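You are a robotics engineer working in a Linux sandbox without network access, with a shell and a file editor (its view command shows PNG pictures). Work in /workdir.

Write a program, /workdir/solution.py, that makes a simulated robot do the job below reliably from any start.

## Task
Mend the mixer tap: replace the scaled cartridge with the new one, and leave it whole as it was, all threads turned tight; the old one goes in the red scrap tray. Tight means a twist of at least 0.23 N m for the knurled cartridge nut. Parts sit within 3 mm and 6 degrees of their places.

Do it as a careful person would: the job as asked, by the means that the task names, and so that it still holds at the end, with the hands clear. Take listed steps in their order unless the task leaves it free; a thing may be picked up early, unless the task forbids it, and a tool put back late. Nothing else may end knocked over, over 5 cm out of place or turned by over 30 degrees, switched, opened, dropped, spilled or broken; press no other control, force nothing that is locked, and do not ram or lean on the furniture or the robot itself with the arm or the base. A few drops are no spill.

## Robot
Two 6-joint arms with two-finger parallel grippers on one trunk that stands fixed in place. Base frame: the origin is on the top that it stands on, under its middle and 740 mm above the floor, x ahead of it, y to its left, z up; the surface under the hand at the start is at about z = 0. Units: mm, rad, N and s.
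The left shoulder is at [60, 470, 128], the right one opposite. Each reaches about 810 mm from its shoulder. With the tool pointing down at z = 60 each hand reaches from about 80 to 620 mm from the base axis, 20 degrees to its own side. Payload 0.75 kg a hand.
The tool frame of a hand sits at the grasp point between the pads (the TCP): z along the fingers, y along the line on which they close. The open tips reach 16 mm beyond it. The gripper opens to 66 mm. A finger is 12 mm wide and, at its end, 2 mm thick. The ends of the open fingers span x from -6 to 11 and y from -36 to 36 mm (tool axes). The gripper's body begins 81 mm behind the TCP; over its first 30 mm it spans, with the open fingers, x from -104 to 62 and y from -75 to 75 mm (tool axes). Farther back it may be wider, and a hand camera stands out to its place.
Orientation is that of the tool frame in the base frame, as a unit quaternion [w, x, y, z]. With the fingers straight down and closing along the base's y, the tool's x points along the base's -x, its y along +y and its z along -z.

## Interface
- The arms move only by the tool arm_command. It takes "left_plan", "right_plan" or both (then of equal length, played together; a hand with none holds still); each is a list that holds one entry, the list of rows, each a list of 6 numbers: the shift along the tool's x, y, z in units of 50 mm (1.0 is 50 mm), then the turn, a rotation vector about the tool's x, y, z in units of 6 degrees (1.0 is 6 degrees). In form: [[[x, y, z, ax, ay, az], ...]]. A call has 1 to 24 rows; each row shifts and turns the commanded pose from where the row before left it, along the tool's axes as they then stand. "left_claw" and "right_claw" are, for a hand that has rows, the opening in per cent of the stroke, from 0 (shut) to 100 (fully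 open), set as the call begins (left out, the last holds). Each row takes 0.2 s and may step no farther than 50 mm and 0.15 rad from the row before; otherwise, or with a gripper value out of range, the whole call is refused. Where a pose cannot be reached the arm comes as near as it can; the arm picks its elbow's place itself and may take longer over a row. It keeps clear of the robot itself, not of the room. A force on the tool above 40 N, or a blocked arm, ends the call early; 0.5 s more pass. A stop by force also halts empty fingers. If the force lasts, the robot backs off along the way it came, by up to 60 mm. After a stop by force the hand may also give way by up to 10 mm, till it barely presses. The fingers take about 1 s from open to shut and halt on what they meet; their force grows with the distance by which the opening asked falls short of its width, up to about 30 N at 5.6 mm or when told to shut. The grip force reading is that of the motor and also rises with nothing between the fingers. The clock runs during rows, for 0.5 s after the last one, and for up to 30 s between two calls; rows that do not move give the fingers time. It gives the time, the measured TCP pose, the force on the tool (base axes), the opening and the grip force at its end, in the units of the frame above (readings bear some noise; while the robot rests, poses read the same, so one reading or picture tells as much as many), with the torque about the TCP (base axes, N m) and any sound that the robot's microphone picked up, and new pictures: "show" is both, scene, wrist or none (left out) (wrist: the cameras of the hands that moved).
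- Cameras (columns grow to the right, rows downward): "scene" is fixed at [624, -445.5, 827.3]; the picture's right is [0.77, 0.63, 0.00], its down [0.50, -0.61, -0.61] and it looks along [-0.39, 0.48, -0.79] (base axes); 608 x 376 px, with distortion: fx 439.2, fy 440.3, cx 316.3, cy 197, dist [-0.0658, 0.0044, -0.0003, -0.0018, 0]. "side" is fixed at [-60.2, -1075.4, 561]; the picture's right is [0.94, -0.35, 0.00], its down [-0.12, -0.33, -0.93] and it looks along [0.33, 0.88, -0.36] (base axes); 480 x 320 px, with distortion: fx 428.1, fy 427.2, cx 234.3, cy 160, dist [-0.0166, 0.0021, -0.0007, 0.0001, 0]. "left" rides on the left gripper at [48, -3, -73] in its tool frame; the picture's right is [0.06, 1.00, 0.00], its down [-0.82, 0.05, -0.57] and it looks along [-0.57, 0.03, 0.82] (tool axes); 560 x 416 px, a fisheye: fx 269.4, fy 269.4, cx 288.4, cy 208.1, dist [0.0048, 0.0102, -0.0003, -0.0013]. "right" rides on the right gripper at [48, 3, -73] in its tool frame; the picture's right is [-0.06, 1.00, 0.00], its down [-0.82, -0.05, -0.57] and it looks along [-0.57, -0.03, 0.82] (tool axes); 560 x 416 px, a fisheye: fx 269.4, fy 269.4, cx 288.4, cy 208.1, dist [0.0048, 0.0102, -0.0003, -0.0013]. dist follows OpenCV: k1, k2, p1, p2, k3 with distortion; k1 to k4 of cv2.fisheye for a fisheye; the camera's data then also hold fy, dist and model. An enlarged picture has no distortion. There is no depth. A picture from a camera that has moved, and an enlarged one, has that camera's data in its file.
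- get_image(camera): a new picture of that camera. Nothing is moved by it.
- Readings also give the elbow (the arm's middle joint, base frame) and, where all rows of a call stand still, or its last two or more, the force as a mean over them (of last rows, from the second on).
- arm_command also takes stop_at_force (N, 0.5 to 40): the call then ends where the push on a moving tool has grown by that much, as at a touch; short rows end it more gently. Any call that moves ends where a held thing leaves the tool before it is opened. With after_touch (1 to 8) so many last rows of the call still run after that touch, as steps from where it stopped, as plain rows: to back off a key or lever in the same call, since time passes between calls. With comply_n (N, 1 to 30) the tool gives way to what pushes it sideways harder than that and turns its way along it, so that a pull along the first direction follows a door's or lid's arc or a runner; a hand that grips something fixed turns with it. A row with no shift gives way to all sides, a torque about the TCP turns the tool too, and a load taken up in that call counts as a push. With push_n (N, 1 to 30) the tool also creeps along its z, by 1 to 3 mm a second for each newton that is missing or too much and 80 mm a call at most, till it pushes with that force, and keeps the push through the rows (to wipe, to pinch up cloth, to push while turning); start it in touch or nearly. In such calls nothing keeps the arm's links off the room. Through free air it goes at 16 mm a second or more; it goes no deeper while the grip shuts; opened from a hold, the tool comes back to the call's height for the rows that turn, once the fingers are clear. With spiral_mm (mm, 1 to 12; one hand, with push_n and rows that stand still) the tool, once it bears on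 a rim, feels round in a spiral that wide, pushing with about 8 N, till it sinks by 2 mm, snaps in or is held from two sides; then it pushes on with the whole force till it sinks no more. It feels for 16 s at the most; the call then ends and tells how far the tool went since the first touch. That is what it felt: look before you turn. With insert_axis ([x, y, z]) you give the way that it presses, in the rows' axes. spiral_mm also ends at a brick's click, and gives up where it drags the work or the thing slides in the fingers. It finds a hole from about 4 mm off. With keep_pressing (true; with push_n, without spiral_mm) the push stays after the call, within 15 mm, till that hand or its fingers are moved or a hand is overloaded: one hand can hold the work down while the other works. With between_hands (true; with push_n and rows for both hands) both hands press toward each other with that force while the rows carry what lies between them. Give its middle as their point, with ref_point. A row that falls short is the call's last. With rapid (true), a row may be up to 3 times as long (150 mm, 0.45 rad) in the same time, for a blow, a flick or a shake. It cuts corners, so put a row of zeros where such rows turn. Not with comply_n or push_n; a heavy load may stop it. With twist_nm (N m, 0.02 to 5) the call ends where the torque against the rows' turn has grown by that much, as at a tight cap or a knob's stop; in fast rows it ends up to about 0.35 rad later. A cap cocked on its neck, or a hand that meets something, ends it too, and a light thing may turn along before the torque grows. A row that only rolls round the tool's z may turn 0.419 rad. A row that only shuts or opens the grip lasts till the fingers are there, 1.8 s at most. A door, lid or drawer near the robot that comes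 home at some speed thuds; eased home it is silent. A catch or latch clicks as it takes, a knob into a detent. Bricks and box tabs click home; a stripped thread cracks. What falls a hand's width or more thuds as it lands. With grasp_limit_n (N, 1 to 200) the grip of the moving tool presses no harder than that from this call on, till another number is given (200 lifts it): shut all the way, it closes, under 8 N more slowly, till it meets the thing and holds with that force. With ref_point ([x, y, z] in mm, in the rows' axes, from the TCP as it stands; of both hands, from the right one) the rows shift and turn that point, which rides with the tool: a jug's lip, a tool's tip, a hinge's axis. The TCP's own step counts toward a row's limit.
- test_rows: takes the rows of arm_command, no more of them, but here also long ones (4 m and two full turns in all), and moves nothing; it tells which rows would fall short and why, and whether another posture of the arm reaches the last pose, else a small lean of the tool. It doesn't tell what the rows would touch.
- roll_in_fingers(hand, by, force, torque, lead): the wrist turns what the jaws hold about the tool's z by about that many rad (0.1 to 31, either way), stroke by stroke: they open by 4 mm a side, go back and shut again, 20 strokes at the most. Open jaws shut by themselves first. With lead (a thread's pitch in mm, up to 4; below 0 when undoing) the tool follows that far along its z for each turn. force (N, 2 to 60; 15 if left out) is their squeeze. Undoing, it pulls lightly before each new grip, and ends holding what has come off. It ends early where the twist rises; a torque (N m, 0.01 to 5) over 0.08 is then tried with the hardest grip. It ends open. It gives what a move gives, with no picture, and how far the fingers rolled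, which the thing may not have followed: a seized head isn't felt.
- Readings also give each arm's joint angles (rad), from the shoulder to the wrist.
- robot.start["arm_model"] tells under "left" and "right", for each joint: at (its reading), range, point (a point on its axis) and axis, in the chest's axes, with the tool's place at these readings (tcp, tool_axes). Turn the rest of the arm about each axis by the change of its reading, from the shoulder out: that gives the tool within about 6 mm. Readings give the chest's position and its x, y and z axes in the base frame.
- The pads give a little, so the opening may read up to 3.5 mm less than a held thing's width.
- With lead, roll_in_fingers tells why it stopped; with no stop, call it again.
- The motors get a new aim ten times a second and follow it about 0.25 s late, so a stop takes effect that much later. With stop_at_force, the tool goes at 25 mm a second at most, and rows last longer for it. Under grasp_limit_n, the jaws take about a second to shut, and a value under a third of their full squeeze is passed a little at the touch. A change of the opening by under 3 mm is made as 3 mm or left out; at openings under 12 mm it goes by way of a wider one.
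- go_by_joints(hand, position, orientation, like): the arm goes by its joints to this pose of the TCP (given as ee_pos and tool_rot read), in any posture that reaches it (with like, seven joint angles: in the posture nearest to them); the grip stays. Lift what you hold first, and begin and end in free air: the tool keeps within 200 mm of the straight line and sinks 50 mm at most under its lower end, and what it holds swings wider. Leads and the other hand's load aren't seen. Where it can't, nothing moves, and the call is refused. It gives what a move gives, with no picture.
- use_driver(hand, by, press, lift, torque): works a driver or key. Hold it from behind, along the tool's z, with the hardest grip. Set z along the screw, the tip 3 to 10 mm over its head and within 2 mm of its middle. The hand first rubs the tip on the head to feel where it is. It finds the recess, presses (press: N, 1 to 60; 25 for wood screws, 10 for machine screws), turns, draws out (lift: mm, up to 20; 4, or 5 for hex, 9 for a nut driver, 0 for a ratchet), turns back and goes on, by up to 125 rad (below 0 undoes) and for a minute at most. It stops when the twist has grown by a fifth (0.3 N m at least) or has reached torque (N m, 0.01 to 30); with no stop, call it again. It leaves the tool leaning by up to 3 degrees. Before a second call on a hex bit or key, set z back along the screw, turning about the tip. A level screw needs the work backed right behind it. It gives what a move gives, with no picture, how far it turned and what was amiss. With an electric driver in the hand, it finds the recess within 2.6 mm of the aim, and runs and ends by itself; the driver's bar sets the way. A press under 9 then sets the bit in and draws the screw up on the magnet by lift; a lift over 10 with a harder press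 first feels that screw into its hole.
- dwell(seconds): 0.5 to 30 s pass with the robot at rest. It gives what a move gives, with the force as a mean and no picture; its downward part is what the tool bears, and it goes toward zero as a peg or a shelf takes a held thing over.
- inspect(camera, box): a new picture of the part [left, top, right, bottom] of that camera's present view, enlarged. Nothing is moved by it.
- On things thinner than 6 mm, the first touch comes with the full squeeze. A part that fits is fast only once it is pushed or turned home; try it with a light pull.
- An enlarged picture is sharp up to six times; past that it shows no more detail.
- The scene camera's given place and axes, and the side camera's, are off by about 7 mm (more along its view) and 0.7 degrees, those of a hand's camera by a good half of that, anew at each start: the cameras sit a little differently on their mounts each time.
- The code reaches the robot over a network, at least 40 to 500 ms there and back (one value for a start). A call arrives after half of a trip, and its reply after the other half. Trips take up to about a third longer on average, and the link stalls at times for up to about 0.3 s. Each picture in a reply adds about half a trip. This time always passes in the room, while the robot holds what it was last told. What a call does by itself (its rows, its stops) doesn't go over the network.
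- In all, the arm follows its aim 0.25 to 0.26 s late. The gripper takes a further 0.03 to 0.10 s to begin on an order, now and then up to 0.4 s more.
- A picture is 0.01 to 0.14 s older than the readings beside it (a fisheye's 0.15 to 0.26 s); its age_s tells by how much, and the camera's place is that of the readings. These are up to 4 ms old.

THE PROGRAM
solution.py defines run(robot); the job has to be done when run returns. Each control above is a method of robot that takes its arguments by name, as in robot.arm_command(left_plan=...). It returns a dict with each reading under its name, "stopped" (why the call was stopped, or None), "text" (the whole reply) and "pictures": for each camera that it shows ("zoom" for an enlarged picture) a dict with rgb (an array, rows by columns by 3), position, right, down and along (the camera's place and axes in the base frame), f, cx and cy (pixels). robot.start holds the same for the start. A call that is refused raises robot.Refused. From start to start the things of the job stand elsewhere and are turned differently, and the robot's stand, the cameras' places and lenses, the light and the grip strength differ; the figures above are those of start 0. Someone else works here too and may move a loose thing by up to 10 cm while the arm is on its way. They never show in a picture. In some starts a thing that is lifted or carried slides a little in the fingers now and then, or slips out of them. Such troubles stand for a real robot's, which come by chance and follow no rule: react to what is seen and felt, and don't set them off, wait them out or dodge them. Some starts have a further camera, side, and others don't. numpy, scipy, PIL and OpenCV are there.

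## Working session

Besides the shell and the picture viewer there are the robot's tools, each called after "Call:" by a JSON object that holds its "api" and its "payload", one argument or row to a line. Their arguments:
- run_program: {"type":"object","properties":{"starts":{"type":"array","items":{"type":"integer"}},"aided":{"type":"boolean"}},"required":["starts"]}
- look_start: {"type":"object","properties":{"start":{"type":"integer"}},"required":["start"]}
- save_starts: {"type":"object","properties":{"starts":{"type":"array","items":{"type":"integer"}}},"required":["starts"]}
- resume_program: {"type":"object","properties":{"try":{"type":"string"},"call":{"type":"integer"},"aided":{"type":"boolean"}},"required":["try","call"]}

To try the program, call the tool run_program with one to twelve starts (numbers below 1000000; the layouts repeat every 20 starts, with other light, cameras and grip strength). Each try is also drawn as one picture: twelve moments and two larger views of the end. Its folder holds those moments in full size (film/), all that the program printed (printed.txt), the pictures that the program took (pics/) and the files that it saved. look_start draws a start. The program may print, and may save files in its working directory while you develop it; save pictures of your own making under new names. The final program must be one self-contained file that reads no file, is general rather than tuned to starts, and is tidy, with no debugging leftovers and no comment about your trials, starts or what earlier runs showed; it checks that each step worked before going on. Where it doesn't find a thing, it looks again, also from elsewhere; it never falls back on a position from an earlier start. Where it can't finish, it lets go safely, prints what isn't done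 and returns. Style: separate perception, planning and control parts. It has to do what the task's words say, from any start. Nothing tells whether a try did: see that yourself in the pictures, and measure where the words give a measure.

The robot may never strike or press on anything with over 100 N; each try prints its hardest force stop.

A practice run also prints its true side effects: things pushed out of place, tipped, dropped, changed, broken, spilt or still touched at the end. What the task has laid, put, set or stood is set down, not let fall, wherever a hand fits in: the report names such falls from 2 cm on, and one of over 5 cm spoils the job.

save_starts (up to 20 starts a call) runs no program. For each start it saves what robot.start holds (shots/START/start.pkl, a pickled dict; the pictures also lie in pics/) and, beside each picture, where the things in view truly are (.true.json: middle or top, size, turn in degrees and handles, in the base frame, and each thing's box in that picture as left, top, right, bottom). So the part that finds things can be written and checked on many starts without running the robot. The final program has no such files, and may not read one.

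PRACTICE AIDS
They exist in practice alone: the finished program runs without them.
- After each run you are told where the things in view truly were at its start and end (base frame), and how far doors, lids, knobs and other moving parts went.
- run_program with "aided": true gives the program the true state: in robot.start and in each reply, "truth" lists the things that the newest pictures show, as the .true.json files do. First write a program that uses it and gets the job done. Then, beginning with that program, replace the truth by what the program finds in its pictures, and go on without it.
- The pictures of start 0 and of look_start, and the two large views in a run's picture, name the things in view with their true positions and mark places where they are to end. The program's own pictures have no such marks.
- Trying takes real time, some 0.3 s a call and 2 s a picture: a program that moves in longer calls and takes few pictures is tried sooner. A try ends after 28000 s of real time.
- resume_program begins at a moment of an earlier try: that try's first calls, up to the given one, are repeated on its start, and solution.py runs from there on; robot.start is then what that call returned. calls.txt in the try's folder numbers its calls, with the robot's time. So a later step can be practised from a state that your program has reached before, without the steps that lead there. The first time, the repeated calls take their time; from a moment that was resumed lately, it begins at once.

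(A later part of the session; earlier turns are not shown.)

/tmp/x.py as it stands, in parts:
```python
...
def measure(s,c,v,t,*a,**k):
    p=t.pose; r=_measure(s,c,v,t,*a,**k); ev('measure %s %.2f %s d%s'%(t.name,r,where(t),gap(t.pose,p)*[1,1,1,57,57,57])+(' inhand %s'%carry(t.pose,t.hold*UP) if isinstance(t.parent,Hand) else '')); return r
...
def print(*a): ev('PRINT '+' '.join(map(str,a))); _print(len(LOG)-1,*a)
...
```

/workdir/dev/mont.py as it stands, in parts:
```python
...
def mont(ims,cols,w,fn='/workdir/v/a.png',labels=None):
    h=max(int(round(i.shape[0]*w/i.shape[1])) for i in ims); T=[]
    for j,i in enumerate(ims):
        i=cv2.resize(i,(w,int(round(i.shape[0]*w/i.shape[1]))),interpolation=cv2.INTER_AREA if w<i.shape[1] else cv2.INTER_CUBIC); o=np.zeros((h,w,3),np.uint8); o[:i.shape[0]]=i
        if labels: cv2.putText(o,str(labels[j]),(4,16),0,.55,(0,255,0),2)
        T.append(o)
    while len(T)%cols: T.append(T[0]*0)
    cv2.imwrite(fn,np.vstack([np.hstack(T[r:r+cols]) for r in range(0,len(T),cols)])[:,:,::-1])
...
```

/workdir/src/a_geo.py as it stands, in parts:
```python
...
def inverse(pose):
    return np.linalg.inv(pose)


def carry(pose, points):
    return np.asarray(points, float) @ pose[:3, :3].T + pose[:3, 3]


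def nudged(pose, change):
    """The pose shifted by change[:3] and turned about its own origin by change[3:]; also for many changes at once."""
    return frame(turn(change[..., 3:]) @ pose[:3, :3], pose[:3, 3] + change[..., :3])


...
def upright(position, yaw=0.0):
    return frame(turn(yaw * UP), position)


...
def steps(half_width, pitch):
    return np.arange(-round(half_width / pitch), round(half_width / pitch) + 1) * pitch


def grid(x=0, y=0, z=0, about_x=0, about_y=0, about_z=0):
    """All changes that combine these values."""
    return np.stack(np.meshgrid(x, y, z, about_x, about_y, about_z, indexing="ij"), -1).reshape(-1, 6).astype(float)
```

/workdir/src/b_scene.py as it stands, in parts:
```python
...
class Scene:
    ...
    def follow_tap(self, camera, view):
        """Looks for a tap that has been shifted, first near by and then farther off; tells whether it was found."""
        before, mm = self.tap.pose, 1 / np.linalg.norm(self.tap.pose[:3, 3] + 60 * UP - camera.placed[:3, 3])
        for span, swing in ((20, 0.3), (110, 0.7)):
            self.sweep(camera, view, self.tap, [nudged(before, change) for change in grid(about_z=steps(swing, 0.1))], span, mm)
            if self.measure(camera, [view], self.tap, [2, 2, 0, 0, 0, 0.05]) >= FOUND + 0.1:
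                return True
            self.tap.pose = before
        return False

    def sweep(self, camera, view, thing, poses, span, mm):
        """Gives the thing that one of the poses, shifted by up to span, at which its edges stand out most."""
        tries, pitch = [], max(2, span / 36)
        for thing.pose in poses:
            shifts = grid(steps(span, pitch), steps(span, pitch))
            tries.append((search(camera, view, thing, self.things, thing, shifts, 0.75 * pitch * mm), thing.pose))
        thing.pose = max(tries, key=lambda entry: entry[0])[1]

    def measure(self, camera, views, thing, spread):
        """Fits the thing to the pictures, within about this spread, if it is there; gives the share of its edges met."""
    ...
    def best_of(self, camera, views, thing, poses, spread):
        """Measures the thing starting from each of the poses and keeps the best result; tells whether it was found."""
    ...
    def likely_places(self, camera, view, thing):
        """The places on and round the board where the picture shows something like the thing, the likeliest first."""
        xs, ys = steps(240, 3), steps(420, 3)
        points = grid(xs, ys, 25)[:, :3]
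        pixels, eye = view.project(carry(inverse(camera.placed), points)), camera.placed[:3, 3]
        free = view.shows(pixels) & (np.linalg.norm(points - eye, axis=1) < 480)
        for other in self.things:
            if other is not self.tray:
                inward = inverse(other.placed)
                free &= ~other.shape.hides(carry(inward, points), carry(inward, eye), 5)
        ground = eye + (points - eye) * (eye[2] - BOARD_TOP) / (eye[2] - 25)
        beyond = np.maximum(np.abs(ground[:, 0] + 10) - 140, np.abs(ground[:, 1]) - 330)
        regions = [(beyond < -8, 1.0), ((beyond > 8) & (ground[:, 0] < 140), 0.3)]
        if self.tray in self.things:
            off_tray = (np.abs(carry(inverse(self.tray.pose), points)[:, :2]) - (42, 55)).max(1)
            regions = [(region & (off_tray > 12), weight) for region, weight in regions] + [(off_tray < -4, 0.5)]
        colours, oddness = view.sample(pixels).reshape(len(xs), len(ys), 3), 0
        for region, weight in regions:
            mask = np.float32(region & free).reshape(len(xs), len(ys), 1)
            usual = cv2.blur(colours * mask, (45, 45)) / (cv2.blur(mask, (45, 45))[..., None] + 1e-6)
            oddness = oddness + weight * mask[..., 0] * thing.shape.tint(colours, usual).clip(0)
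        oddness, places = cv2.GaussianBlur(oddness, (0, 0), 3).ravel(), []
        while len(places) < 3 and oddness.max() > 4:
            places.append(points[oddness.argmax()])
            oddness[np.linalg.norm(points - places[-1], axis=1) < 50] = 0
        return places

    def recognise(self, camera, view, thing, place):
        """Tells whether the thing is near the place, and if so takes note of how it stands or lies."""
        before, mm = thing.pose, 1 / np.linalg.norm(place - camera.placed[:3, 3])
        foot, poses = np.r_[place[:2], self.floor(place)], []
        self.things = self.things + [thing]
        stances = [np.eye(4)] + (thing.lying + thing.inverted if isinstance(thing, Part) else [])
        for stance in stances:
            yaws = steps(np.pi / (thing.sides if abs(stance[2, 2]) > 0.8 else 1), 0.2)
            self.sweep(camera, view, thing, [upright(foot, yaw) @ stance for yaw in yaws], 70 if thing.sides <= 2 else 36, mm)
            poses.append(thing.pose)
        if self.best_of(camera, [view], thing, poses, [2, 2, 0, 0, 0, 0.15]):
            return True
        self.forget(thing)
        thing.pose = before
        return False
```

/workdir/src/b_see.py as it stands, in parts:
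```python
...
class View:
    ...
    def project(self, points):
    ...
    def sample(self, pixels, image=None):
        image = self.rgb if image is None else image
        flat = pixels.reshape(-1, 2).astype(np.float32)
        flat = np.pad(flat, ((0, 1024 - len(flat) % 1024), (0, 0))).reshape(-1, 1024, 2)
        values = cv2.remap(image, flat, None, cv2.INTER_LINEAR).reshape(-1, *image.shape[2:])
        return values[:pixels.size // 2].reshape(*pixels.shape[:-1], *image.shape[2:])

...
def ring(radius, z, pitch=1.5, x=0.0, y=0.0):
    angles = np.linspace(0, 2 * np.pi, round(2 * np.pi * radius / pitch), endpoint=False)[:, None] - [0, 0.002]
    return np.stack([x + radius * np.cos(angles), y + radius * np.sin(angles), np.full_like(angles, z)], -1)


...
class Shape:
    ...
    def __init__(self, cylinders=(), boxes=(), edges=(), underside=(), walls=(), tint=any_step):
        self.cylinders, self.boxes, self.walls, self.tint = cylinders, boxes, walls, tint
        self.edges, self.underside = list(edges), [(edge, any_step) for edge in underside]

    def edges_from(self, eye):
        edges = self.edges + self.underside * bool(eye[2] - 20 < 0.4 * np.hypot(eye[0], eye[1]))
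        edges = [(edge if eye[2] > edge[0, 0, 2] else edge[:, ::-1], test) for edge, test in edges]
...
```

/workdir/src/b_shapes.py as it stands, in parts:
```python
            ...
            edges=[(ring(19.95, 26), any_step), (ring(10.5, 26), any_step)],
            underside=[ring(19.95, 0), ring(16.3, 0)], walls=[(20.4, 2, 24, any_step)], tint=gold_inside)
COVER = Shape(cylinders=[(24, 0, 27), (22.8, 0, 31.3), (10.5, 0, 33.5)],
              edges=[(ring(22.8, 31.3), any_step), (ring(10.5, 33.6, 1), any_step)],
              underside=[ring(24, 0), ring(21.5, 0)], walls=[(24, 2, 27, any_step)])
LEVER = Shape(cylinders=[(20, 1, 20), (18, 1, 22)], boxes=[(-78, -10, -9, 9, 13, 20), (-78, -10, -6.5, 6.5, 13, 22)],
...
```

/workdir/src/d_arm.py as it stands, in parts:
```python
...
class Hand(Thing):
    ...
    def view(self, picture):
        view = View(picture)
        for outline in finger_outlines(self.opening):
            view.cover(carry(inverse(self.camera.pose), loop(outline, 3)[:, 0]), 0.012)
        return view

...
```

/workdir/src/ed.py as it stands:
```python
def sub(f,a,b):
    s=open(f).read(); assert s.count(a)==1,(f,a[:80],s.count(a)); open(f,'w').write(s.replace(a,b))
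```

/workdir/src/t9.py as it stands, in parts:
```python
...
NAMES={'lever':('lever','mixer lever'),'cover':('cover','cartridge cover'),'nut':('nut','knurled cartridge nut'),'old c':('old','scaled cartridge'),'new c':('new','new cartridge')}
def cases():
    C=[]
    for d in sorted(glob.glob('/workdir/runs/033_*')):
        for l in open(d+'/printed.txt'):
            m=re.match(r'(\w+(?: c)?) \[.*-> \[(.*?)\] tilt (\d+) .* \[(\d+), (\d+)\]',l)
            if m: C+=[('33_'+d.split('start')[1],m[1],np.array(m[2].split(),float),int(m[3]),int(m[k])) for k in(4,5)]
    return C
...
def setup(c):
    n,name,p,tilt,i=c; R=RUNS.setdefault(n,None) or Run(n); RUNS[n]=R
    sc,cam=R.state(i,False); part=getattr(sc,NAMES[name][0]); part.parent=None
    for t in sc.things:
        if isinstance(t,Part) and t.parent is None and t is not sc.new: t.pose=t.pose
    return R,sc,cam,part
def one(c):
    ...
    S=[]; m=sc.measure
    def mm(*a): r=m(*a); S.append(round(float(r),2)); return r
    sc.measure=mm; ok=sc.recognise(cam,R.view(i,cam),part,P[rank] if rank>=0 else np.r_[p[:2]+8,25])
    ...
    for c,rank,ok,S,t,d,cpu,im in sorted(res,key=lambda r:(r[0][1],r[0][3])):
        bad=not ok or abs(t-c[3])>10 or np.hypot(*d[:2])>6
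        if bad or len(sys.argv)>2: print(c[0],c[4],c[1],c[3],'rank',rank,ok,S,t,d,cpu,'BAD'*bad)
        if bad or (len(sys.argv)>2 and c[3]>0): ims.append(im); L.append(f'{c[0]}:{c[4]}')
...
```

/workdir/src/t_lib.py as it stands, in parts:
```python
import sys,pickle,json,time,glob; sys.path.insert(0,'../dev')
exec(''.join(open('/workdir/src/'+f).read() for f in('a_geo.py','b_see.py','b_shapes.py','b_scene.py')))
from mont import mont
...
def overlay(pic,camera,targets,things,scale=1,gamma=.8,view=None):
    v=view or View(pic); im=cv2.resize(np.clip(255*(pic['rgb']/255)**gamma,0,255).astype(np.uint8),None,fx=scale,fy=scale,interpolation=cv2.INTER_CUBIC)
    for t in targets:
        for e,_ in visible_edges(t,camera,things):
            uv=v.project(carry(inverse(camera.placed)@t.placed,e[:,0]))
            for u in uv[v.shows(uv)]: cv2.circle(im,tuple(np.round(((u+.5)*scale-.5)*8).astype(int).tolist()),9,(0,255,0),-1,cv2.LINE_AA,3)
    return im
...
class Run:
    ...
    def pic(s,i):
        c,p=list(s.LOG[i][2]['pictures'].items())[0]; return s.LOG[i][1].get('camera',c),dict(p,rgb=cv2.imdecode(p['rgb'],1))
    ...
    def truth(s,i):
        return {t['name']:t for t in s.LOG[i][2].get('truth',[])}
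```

```bash
cd /workdir/src; sed -i "s/bad=not ok or abs(t-c\[3\])>10 or np.hypot(\*d\[:2\])>6/bad=bool(not ok or abs(t-c[3])>10 or np.hypot(*d[:2])>6)/; s/Pool(4)/Pool(2)/" t9.py; OMP_NUM_THREADS=1 python3 t9.py all
```

```text
33_52 70 cover 0 rank 0 True [0.82, 0.35, 0.55] 0 [ 9.  7. -0.] 0.7 BAD
33_52 74 cover 0 rank 0 True [0.92, 0.34, 0.56] 0 [ 9.  8. -0.] 0.7 BAD
33_55 86 cover 0 rank 0 True [0.91, 0.34, 0.44] 0 [13.  2. -0.] 0.7 BAD
33_55 90 cover 0 rank 0 True [1.0, 0.35, 0.5] 0 [12.  2. -0.] 0.8 BAD
33_57 74 cover 0 rank 0 True [0.99, 0.39, 0.44] 0 [15. -3. -0.] 0.8 BAD
33_57 78 cover 0 rank 0 True [0.99, 0.42, 0.58] 0 [14. -3. -0.] 0.7 BAD
33_58 79 cover 0 rank 0 True [0.97, 0.33, 0.62] 0 [ 6. 14. -0.] 0.7 BAD
33_58 83 cover 0 rank 0 True [0.83, 0.43, 0.56] 0 [ 6. 14. -0.] 0.7 BAD
33_43 75 cover 90 rank -1 False [0.33, 0.37, 0.34] 0 [ -41. -133.   92.] 0.7 BAD
33_43 79 cover 90 rank -1 False [0.29, 0.31, 0.44] 0 [ -41. -133.   92.] 0.8 BAD
33_50 74 cover 151 rank 2 True [0.55, 0.39, 0.63] 180 [ 3. -3. -7.] 0.7 BAD
33_50 78 cover 151 rank 1 True [0.48, 0.46, 0.54] 180 [ 2. -4. -7.] 0.7 BAD
33_41 74 cover 180 rank 1 True [0.6, 0.28, 0.93] 180 [ 1. 15. -0.] 0.7 BAD
33_41 78 cover 180 rank 1 True [0.58, 0.4, 0.93] 180 [ 1. 15. -0.] 0.7 BAD
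33_46 75 cover 180 rank -1 False [0.22, 0.29, 0.14] 0 [ 165. -338.  107.] 0.7 BAD
33_46 79 cover 180 rank -1 False [0.2, 0.29, 0.38] 0 [ 165. -338.  107.] 0.7 BAD
33_56 72 cover 180 rank -1 True [0.56, 0.35, 0.92] 180 [ 21. -11.  -0.] 0.7 BAD
33_56 76 cover 180 rank -1 True [0.57, 0.36, 0.92] 180 [ 21. -11.  -0.] 0.7 BAD
33_41 34 lever 0 rank 1 True [0.95, 0.08, 0.01, 0.73] 0 [ 1. 14.  0.] 4.3 BAD
33_41 38 lever 0 rank 0 True [0.91, 0.42, 0.42, 0.46] 0 [ 1. 14.  0.] 4.2 BAD
33_43 36 lever 0 rank 2 True [0.97, 0.24, 0.28, 0.79] 0 [-11.   3.   0.] 4.0 BAD
33_43 40 lever 0 rank 1 True [0.95, 0.28, 0.36, 0.58] 0 [-11.   3.   0.] 4.2 BAD
33_55 48 lever 0 rank -1 True [0.9, 0.27, 0.39, 0.63] 0 [14. -1.  0.] 4.2 BAD
33_55 52 lever 0 rank 1 True [0.9, 0.39, 0.47, 0.54] 0 [14. -0.  0.] 4.6 BAD
33_57 36 lever 0 rank 2 True [0.93, 0.34, 0.31, 0.48] 0 [15. -4.  0.] 4.5 BAD
33_57 40 lever 0 rank -1 True [0.92, 0.35, 0.41, 0.65] 0 [15. -2.  0.] 4.5 BAD
33_58 38 lever 0 rank 2 True [0.95, 0.35, 0.26, 0.46] 0 [ 5. 13.  0.] 4.1 BAD
33_58 42 lever 0 rank 1 True [0.86, 0.43, 0.46, 0.55] 0 [ 5. 13.  0.] 4.3 BAD
33_45 41 lever 90 rank 0 False [0.33, 0.41, 0.26, 0.3] 0 [ -77. -256.  131.] 4.3 BAD
33_50 35 lever 90 rank 0 False [0.33, 0.36, 0.05, 0.0] 0 [-47. -75. 112.] 4.2 BAD
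33_46 36 lever 180 rank 2 True [0.68, 0.31, 0.46, 0.98] 180 [-9. -4.  0.] 4.3 BAD
33_46 40 lever 180 rank 0 True [0.55, 0.35, 0.55, 0.67] 180 [-9. -3.  0.] 4.2 BAD
33_52 33 lever 180 rank -1 True [0.62, 0.44, 0.52, 0.9] 180 [10.  7.  0.] 4.7 BAD
33_52 37 lever 180 rank -1 True [0.56, 0.5, 0.55, 0.9] 180 [10.  7.  0.] 4.2 BAD
33_56 35 lever 180 rank -1 True [0.49, 0.44, 0.37, 0.88] 180 [ 19. -13.   0.] 4.4 BAD
33_56 39 lever 180 rank 2 True [0.45, 0.32, 0.24, 1.0] 180 [ 19. -12.   0.] 4.4 BAD
33_43 265 new c 0 rank 0 True [0.8, 0.38] 0 [-10.   4.  -0.] 0.6 BAD
33_43 269 new c 0 rank 0 True [0.96, 0.39] 0 [-11.   5.  -0.] 0.6 BAD
33_56 232 new c 0 rank 0 True [0.97, 0.35] 0 [ 21. -12.  -0.] 0.6 BAD
33_56 236 new c 0 rank 0 True [0.96, 0.35] 0 [ 20. -12.  -0.] 0.7 BAD
33_57 244 new c 0 rank 0 True [0.92, 0.05] 0 [14. -4. -0.] 0.7 BAD
33_57 248 new c 0 rank 0 True [0.89, 0.38] 0 [12. -3. -0.] 0.7 BAD
33_58 246 new c 0 rank 2 True [0.96, 0.28] 0 [ 5. 15. -0.] 0.7 BAD
33_58 250 new c 0 rank -1 True [0.96, 0.38] 0 [ 5. 14. -0.] 0.7 BAD
33_46 239 new c 90 rank 0 True [0.39, 0.81] 90 [-8. -4. -0.] 0.6 BAD
33_46 243 new c 90 rank 0 True [0.44, 0.86] 90 [-8. -3. -0.] 0.7 BAD
33_52 234 new c 90 rank 0 True [0.33, 0.75] 90 [11.  5. -0.] 0.6 BAD
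33_52 238 new c 90 rank 0 True [0.32, 0.66] 90 [10.  5. -0.] 0.7 BAD
33_55 247 new c 90 rank -1 True [0.38, 0.84] 90 [16.  2. -0.] 0.7 BAD
33_55 251 new c 90 rank -1 True [0.41, 0.73] 90 [15.  1. -0.] 0.7 BAD
33_41 243 new c 95 rank 0 True [0.46, 0.72] 90 [ 1. 15. -8.] 0.7 BAD
33_41 247 new c 95 rank 0 True [0.38, 0.73] 90 [ 2. 16. -8.] 0.7 BAD
33_43 171 nut 0 rank 0 True [0.87, 0.25, 0.56] 0 [-10.   6.   0.] 0.7 BAD
33_43 175 nut 0 rank 0 True [0.91, 0.3, 0.59] 0 [-11.   6.   0.] 0.7 BAD
33_46 172 nut 0 rank 0 True [0.91, 0.4, 0.57] 0 [-9. -6.  0.] 0.6 BAD
33_46 176 nut 0 rank 0 True [0.82, 0.19, 0.58] 0 [-9. -5.  0.] 0.6 BAD
33_52 168 nut 0 rank 0 True [0.92, 0.32, 0.58] 0 [11.  6.  0.] 0.6 BAD
33_52 172 nut 0 rank 0 True [0.91, 0.29, 0.64] 0 [10.  7.  0.] 0.7 BAD
33_56 166 nut 0 rank -1 True [0.95, 0.35, 0.66] 0 [ 21. -12.   0.] 0.7 BAD
33_56 170 nut 0 rank -1 True [0.84, 0.4, 0.6] 0 [ 21. -11.   0.] 0.7 BAD
33_57 173 nut 0 rank 0 True [0.95, 0.46, 0.6] 0 [12. -3.  0.] 0.7 BAD
33_57 177 nut 0 rank 0 True [0.83, 0.47, 0.61] 0 [12. -2.  0.] 0.7 BAD
33_58 176 nut 0 rank 0 True [0.86, 0.25, 0.59] 0 [ 5. 13.  0.] 0.7 BAD
33_58 180 nut 0 rank 0 True [0.87, 0.23, 0.63] 0 [ 5. 13.  0.] 0.7 BAD
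33_41 174 nut 180 rank -1 True [0.66, 0.3, 0.63] 0 [ 1. 14.  0.] 0.7 BAD
33_41 178 nut 180 rank -1 True [0.73, 0.22, 0.68] 0 [ 1. 14.  0.] 0.7 BAD
33_50 179 nut 180 rank 0 True [0.7, 0.35, 0.69] 0 [2. 2. 0.] 0.7 BAD
33_50 183 nut 180 rank 0 True [0.73, 0.34, 0.7] 0 [1. 2. 0.] 0.6 BAD
33_55 180 nut 180 rank 0 True [0.62, 0.33, 0.71] 180 [14. -0.  0.] 0.7 BAD
33_55 184 nut 180 rank 0 True [0.73, 0.37, 0.72] 0 [13.  1.  0.] 0.7 BAD
33_41 213 old c 90 rank 0 True [0.4, 0.83] 90 [ 1. 16. -0.] 0.7 BAD
33_41 217 old c 90 rank -1 True [0.55, 0.78] 90 [ 1. 16. -0.] 0.7 BAD
33_43 206 old c 90 rank 0 True [0.49, 0.88] 90 [-6.  5. -0.] 0.7 BAD
33_43 210 old c 90 rank 0 True [0.54, 0.85] 90 [-6.  4. -0.] 0.7 BAD
33_46 208 old c 90 rank 0 True [0.53, 0.58] 90 [-6. -4. -0.] 0.6 BAD
33_46 212 old c 90 rank 0 True [0.6, 0.65] 90 [-6. -5. -0.] 0.6 BAD
33_52 204 old c 90 rank 0 True [0.54, 0.65] 90 [ 6.  6. -0.] 0.7 BAD
33_52 208 old c 90 rank 0 True [0.51, 0.73] 90 [ 6.  6. -0.] 0.7 BAD
33_55 216 old c 90 rank -1 True [0.5, 0.9] 90 [17. -0. -0.] 0.7 BAD
33_55 220 old c 90 rank -1 True [0.47, 0.92] 90 [17. -0. -0.] 0.7 BAD
33_56 200 old c 90 rank 1 True [0.47, 0.81] 90 [ 18. -11.  -0.] 0.7 BAD
33_56 204 old c 90 rank 1 True [0.41, 0.8] 90 [ 18. -11.  -0.] 0.7 BAD
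33_57 214 old c 90 rank 0 True [0.55, 0.87] 90 [10. -3. -0.] 0.7 BAD
33_57 218 old c 90 rank 0 True [0.54, 0.88] 90 [10. -2. -0.] 0.7 BAD
33_58 213 old c 90 rank -1 True [0.57, 0.84] 90 [ 7. 13. -0.] 0.7 BAD
33_58 217 old c 90 rank -1 True [0.51, 0.83] 90 [ 7. 12. -0.] 0.7 BAD
98 ranks [23 57 10  8] min best 0.54 cpu 4.7
```

View /workdir/v/a.png

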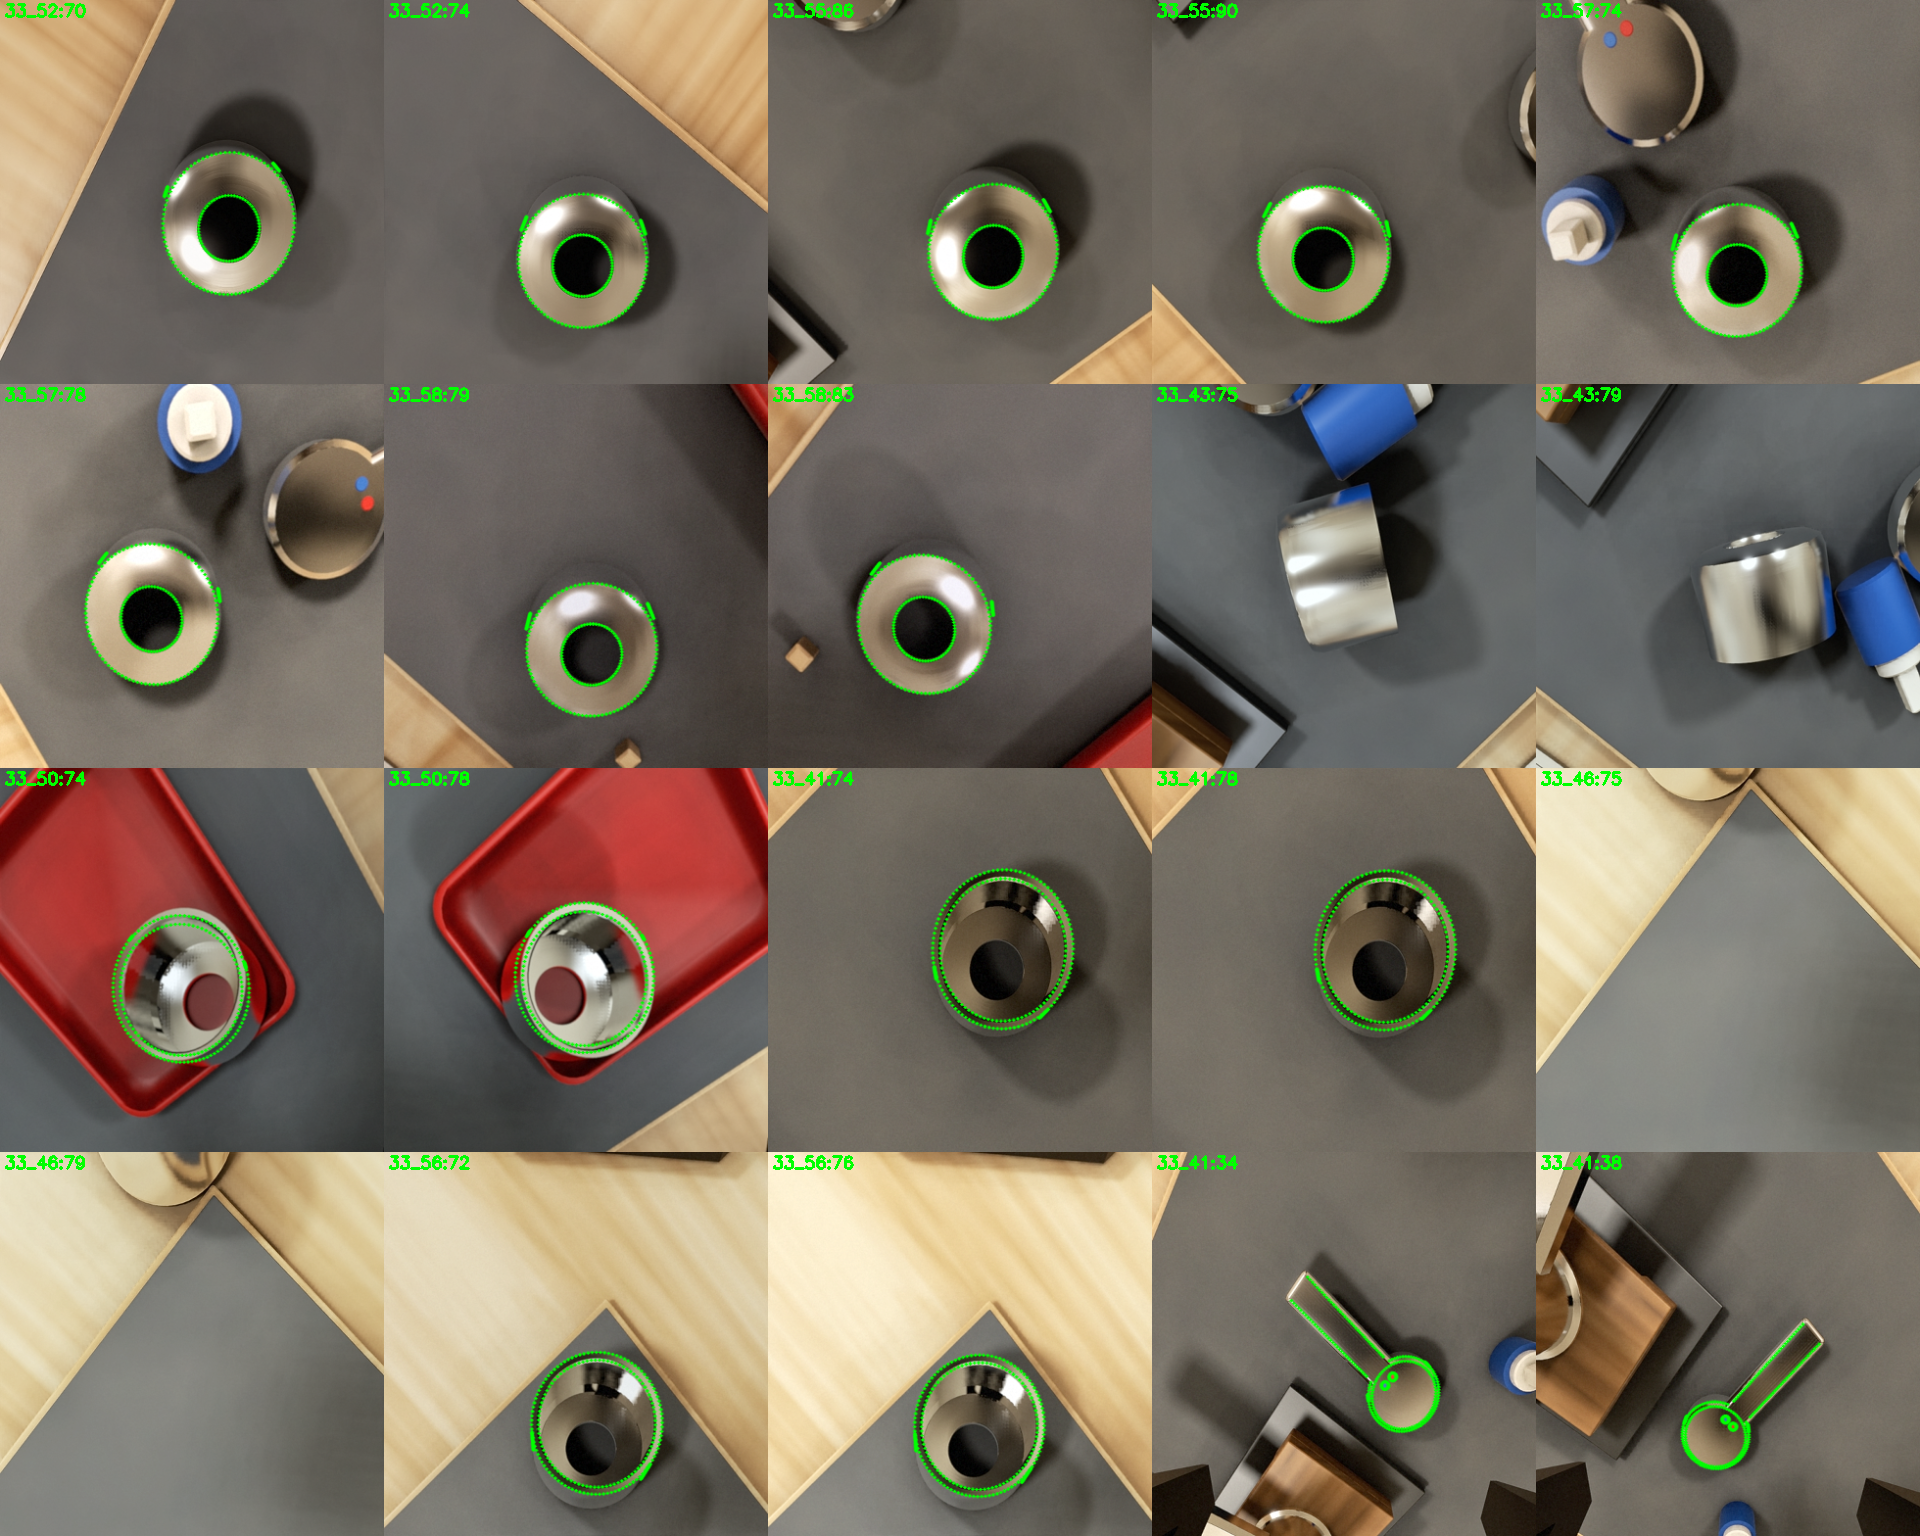

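```bash
cd /workdir/src; python3 - <<'E'
from ed import sub
sub('t9.py','''    for t in sc.things:
        if isinstance(t,Part) and t.parent is None and t is not sc.new: t.pose=t.pose
''','''    o=R.truth(0)['cartridge cover']['centre']
    for k in range(i,i-12,-1):
        t=R.truth(k).get(NAMES[name][1])
        if t: p[:]=np.array(t['centre'])-[o[0],o[1],0]; break
''')
E
cat > t10.py <<'E'
from t9 import *
def prof(c,z,radii):
    R,sc,cam,part=setup(c); n,name,p,tilt,i=c; v=R.view(i,cam)
    part.pose=upright([p[0],p[1],9])@part.inverted[0]; sc.things.append(part); s=sc.measure(cam,[v],part,[2,2,0,0,0,0])
    rel=inverse(cam.placed)@part.placed; o=[]
    for r in radii:
        a,b=(v.sample(v.project(carry(rel,ring(r+d,z,1)[:,0]))) for d in(-.25,.25)); o.append(np.median(np.linalg.norm(a-b,axis=1)))
    o=np.array(o); pk=[(round(float(radii[k]),1),int(o[k])) for k in range(1,len(o)-1) if o[k]>o[k-1] and o[k]>=o[k+1] and o[k]>10]
    return round(s,2),pk
for c in cases():
    if c[3]==180 and c[1] in('nut','cover') and c[0]!='33_46':
        print(c[0],c[1],*prof(c,0,np.arange(13,26,.1)),[(z,prof(c,z,np.arange(8,13,.1))[1]) for z in ((20,23,26) if c[1]=='nut' else (28,31,33.5))])
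E
python3 t10.py
```

```text
Traceback (most recent call last):
  File "/workdir/src/t10.py", line 12, in <module>
    print(c[0],c[1],*prof(c,0,np.arange(13,26,.1)),[(z,prof(c,z,np.arange(8,13,.1))[1]) for z in ((20,23,26) if c[1]=='nut' else (28,31,33.5))])
                     ~~~~^^^^^^^^^^^^^^^^^^^^^^^^^
  File "/workdir/src/t10.py", line 7, in prof
    a,b=(v.sample(v.project(carry(rel,ring(r+d,z,1)[:,0]))) for d in(-.25,.25)); o.append(np.median(np.linalg.norm(a-b,axis=1)))
                                                                                                                   ~^~
ValueError: operands could not be broadcast together with shapes (80,3) (83,3) 
```

```bash
cd /workdir/src; sed -i 's/ring(r+d,z,1)\[:,0\]/ring(1,z,.06)[:,0]*[r+d,r+d,1]/' t10.py; python3 t10.py
```

```text
33_41 cover 0.93 [(21.2, 43), (21.8, 59), (22.1, 68), (24.1, 55)] [(28, [(10.6, 18)]), (31, [(10.5, 39)]), (33.5, [(10.4, 29), (10.6, 34), (10.9, 18)])]
33_41 cover 0.93 [(21.2, 46), (21.8, 60), (22.1, 70), (24.1, 54)] [(28, [(10.6, 22)]), (31, [(10.5, 41), (10.7, 34)]), (33.5, [(10.6, 33), (11.0, 21)])]
33_41 nut 0.64 [(16.9, 135), (20.0, 122)] [(20, [(9.8, 51)]), (23, [(9.9, 111)]), (26, [(9.9, 50)])]
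33_41 nut 0.69 [(16.9, 56), (20.0, 56)] [(20, [(9.6, 42), (10.1, 25)]), (23, [(9.9, 53)]), (26, [(9.7, 22), (10.2, 34)])]
33_45 cover 0.98 [(21.0, 29), (21.4, 37), (22.0, 41), (24.1, 45)] [(28, [(10.9, 14)]), (31, [(10.7, 43)]), (33.5, [(10.4, 52)])]
33_45 cover 0.94 [(21.2, 31), (21.6, 23), (22.1, 24), (24.1, 31)] [(28, [(10.0, 10), (10.8, 12)]), (31, [(10.0, 15), (10.6, 30)]), (33.5, [(10.5, 31), (10.9, 13)])]
33_50 nut 0.7 [(16.9, 70), (20.0, 67)] [(20, [(9.5, 54)]), (23, [(9.8, 67)]), (26, [(9.5, 30), (10.2, 47)])]
33_50 nut 0.69 [(17.1, 56), (20.1, 53)] [(20, [(9.6, 41), (10.0, 34), (10.8, 10)]), (23, [(10.1, 66)]), (26, [(9.5, 25), (10.2, 56)])]
33_55 nut 0.71 [(16.9, 109), (20.1, 111)] [(20, [(10.0, 45)]), (23, [(9.9, 94)]), (26, [(9.7, 41)])]
33_55 nut 0.72 [(16.9, 55), (20.1, 57)] [(20, [(9.6, 31), (10.0, 22)]), (23, [(9.8, 43)]), (26, [(9.5, 22), (10.3, 23)])]
33_56 cover 0.92 [(20.9, 36), (21.1, 38), (21.7, 70), (21.9, 65), (24.1, 69)] [(28, [(10.7, 13)]), (31, [(10.2, 32), (10.5, 32)]), (33.5, [(10.2, 24), (10.5, 32), (11.0, 13)])]
33_56 cover 0.92 [(20.9, 35), (21.1, 41), (21.7, 77), (24.1, 76)] [(28, [(9.8, 10), (10.7, 15)]), (31, [(10.2, 41), (10.5, 39)]), (33.5, [(10.2, 30), (10.6, 40), (11.1, 19)])]
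```

```bash
cd /workdir/src; python3 - <<'E'
from ed import sub
sub('b_shapes.py','ring(19.95, 0), ring(16.3, 0)','ring(20, 0), ring(16.9, 0)')
sub('b_shapes.py','ring(24, 0), ring(21.5, 0)','ring(24, 0), ring(21.9, 0)')
sub('t9.py',"bad=bool(not ok or","bad=bool(rank<0 or not ok or")
E
OMP_NUM_THREADS=1 python3 t9.py all
```

```text
33_43 75 cover 90 rank -1 False [0.4, 0.4, 0.38] 0 [ -31. -137.   92.] 0.9 BAD
33_43 79 cover 90 rank -1 False [0.49, 0.29, 0.41] 0 [ -31. -137.   92.] 0.9 BAD
33_50 74 cover 151 rank 2 True [0.55, 0.5, 0.62] 180 [ 3. -5. -7.] 0.9 BAD
33_50 78 cover 151 rank 1 True [0.48, 0.47, 0.66] 180 [-1. -5. -7.] 0.9 BAD
33_46 75 cover 180 rank -1 False [0.19, 0.26, 0.43] 0 [ 175. -333.  107.] 0.9 BAD
33_46 79 cover 180 rank -1 False [0.27, 0.29, 0.44] 0 [ 175. -333.  107.] 0.9 BAD
33_45 41 lever 90 rank 0 False [0.33, 0.41, 0.26, 0.3] 0 [ -74. -257.  131.] 5.0 BAD
33_50 35 lever 90 rank 0 False [0.33, 0.36, 0.05, 0.0] 0 [-48. -77. 112.] 5.3 BAD
33_50 39 lever 90 rank 0 True [0.2, 0.29, 0.55, 0.23] 90 [ -3.  -6. -19.] 5.3 BAD
33_52 33 lever 180 rank -1 True [0.62, 0.44, 0.51, 0.9] 180 [ 0. -1.  0.] 5.3 BAD
33_52 37 lever 180 rank -1 True [0.56, 0.5, 0.55, 0.9] 180 [ 0. -1.  0.] 5.0 BAD
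33_58 250 new c 0 rank -1 True [0.97, 0.39] 0 [-1.  1. -0.] 0.7 BAD
98 ranks [ 7 70 12  9] min best 0.55 cpu 5.8
```

View /workdir/v/a.png

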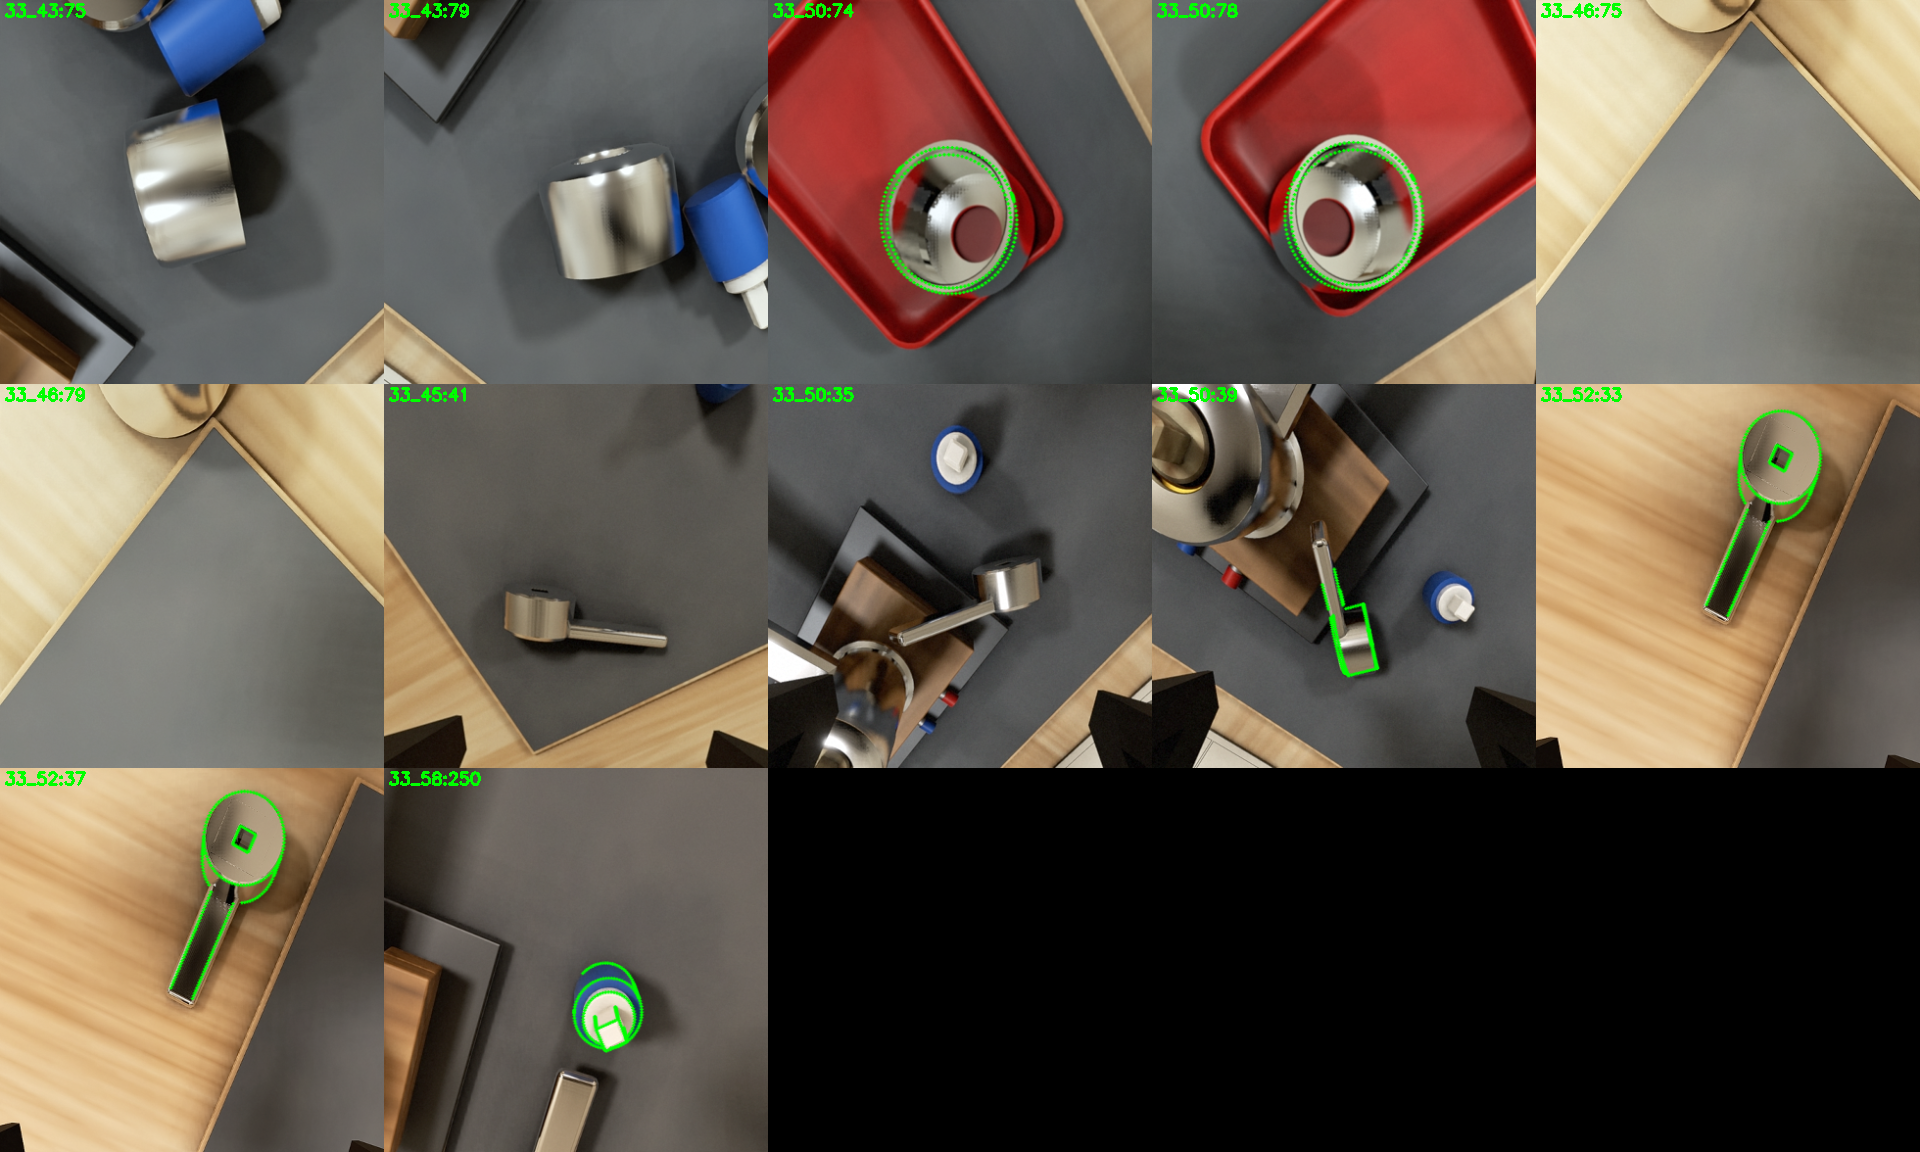

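```bash
cd /workdir/src; python3 - <<'E'
from ed import sub
sub('b_scene.py','''            self.sweep(camera, view, self.tap, [nudged(before, change) for change in grid(about_z=steps(swing, 0.1))], span, mm)
''','''            turned = [nudged(before, change) for change in grid(about_z=steps(swing, 0.1))]
            self.tap.pose = self.sweep(camera, view, self.tap, turned, span, mm)[0]
''')
sub('b_scene.py','''        """Gives the thing that one of the poses, shifted by up to span, at which its edges stand out most."""''',
'''        """Shifts each of the poses by up to span to where the thing's edges stand out most; gives them, the best first."""''')
sub('b_scene.py','''        thing.pose = max(tries, key=lambda entry: entry[0])[1]

    def measure''','''        return [pose for _, pose in sorted(tries, key=lambda entry: -entry[0])]

    def measure''')
sub('b_scene.py','''        for stance in stances:
            yaws = steps(np.pi / (thing.sides if abs(stance[2, 2]) > 0.8 else 1), 0.2)
            self.sweep(camera, view, thing, [upright(foot, yaw) @ stance for yaw in yaws], 70 if thing.sides <= 2 else 36, mm)
            poses.append(thing.pose)
        if self.best_of(camera, [view], thing, poses, [2, 2, 0, 0, 0, 0.15]):
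            return True
''','''        for stance in stances:
            stance = nudged(stance, np.r_[-carry(stance, thing.shape.middle)[:2], 0, 0, 0, 0])
            yaws = steps(np.pi / (thing.sides if abs(stance[2, 2]) > 0.8 else 1), 0.1)
            poses += self.sweep(camera, view, thing, [upright(foot, yaw) @ stance for yaw in yaws], 44, mm)[:3]
        if self.best_of(camera, [view], thing, poses, [2, 2, 0, 0, 0, 0.06]):
            return True
''')
sub('b_see.py','''        self.edges, self.underside = list(edges), [(edge, any_step) for edge in underside]
''','''        self.edges, self.underside = list(edges), [(edge, any_step) for edge in underside]
        solids = np.reshape([*boxes, *((-r, r, -r, r, z0, z1) for r, z0, z1 in cylinders)] or np.zeros(6), (-1, 3, 2))
        self.middle = (solids.min((0, 2)) + solids.max((0, 2))) / 2
''')
sub('b_scene.py','''        oddness, places = cv2.GaussianBlur(oddness, (0, 0), 3).ravel(), []
        while len(places) < 3 and oddness.max() > 4:
''','''        aside = np.linalg.norm(carry(inverse(camera.parent.pose), points)[:, :2], axis=1)
        oddness, places = cv2.GaussianBlur(oddness, (0, 0), 3).ravel() / (1 + (aside / 150) ** 2), []
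        while len(places) < 3 and oddness.max() > 1.5:
''')
sub('t9.py',"S.append(round(float(r),2)); return r","S.append(round(float(r),2)); return r")
sub('t9.py',"'rank',rank,ok,S,t","'rank',rank,ok,' '.join('%d'%(100*s) for s in S),t")
E
OMP_NUM_THREADS=1 python3 t9.py all; cat > t11.py <<'E'
from t9 import *
ims=[]
for c in cases():
    if c[0]=='33_43' and c[1]=='cover':
        R,sc,cam,part=setup(c); n,name,p,tilt,i=c; v=R.view(i,cam); sc.things.append(part)
        for k in range(2):
            res=[]
            for yaw in steps(np.pi,.1):
                part.pose=upright([p[0],p[1],9],yaw)@part.lying[0]; h=cam.parent.pose; res.append((sc.measure(cam,[v],part,[2,2,0,0,0,.06]),yaw,part.pose)); cam.parent.pose=h
            res.sort(key=lambda r:-r[0]); print([(round(r[0],2),round(r[1],1)) for r in res[:6]]); part.pose=res[0][2]
            ims.append(overlay(R.pic(i)[1],cam,[part],sc.things,1,view=v))
            if k==0: sc.things.remove(sc.new)
mont(ims,4,480)
E
python3 t11.py
```

```text
33_43 75 cover 90 rank -1 False 40 42 33 45 38 0 [ -31. -137.   92.] 1.8 BAD
33_43 79 cover 90 rank -1 False 49 28 30 42 41 0 [ -31. -137.   92.] 1.7 BAD
33_50 74 cover 151 rank 0 True 55 49 47 46 62 180 [ 3. -5. -7.] 1.8 BAD
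33_50 78 cover 151 rank 0 True 48 50 48 46 66 180 [-1. -5. -7.] 1.7 BAD
33_46 75 cover 180 rank -1 False 18 27 28 28 15 0 [ 175. -333.  107.] 1.7 BAD
33_46 79 cover 180 rank -1 False 22 30 30 31 44 0 [ 175. -333.  107.] 1.8 BAD
33_45 41 lever 90 rank 0 False 27 31 26 47 41 47 28 24 28 28 36 44 0 [ -74. -257.  131.] 5.5 BAD
33_50 35 lever 90 rank 0 False 28 12 8 28 23 14 39 36 34 26 27 27 0 [-48. -77. 112.] 5.6 BAD
33_50 39 lever 90 rank 0 True 32 28 28 26 30 36 55 69 56 40 41 37 90 [ -4.  -5. -19.] 5.8 BAD
98 ranks [ 4 90  3  1] min best 0.55 cpu 6.0
[(np.float64(0.85), np.float64(-2.4)), (np.float64(0.85), np.float64(-2.3)), (np.float64(0.85), np.float64(-2.2)), (np.float64(0.85), np.float64(-2.1)), (np.float64(0.51), np.float64(1.0)), (np.float64(0.46), np.float64(2.8))]
[(np.float64(0.85), np.float64(-2.4)), (np.float64(0.85), np.float64(-2.3)), (np.float64(0.85), np.float64(-2.2)), (np.float64(0.85), np.float64(-2.1)), (np.float64(0.51), np.float64(1.0)), (np.float64(0.46), np.float64(2.8))]
[(np.float64(0.79), np.float64(-2.2)), (np.float64(0.59), np.float64(-2.1)), (np.float64(0.54), np.float64(1.1)), (np.float64(0.53), np.float64(0.8)), (np.float64(0.51), np.float64(-2.3)), (np.float64(0.5), np.float64(0.9))]
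[(np.float64(0.79), np.float64(-2.2)), (np.float64(0.59), np.float64(-2.1)), (np.float64(0.54), np.float64(1.1)), (np.float64(0.53), np.float64(0.8)), (np.float64(0.51), np.float64(-2.3)), (np.float64(0.5), np.float64(0.9))]
```

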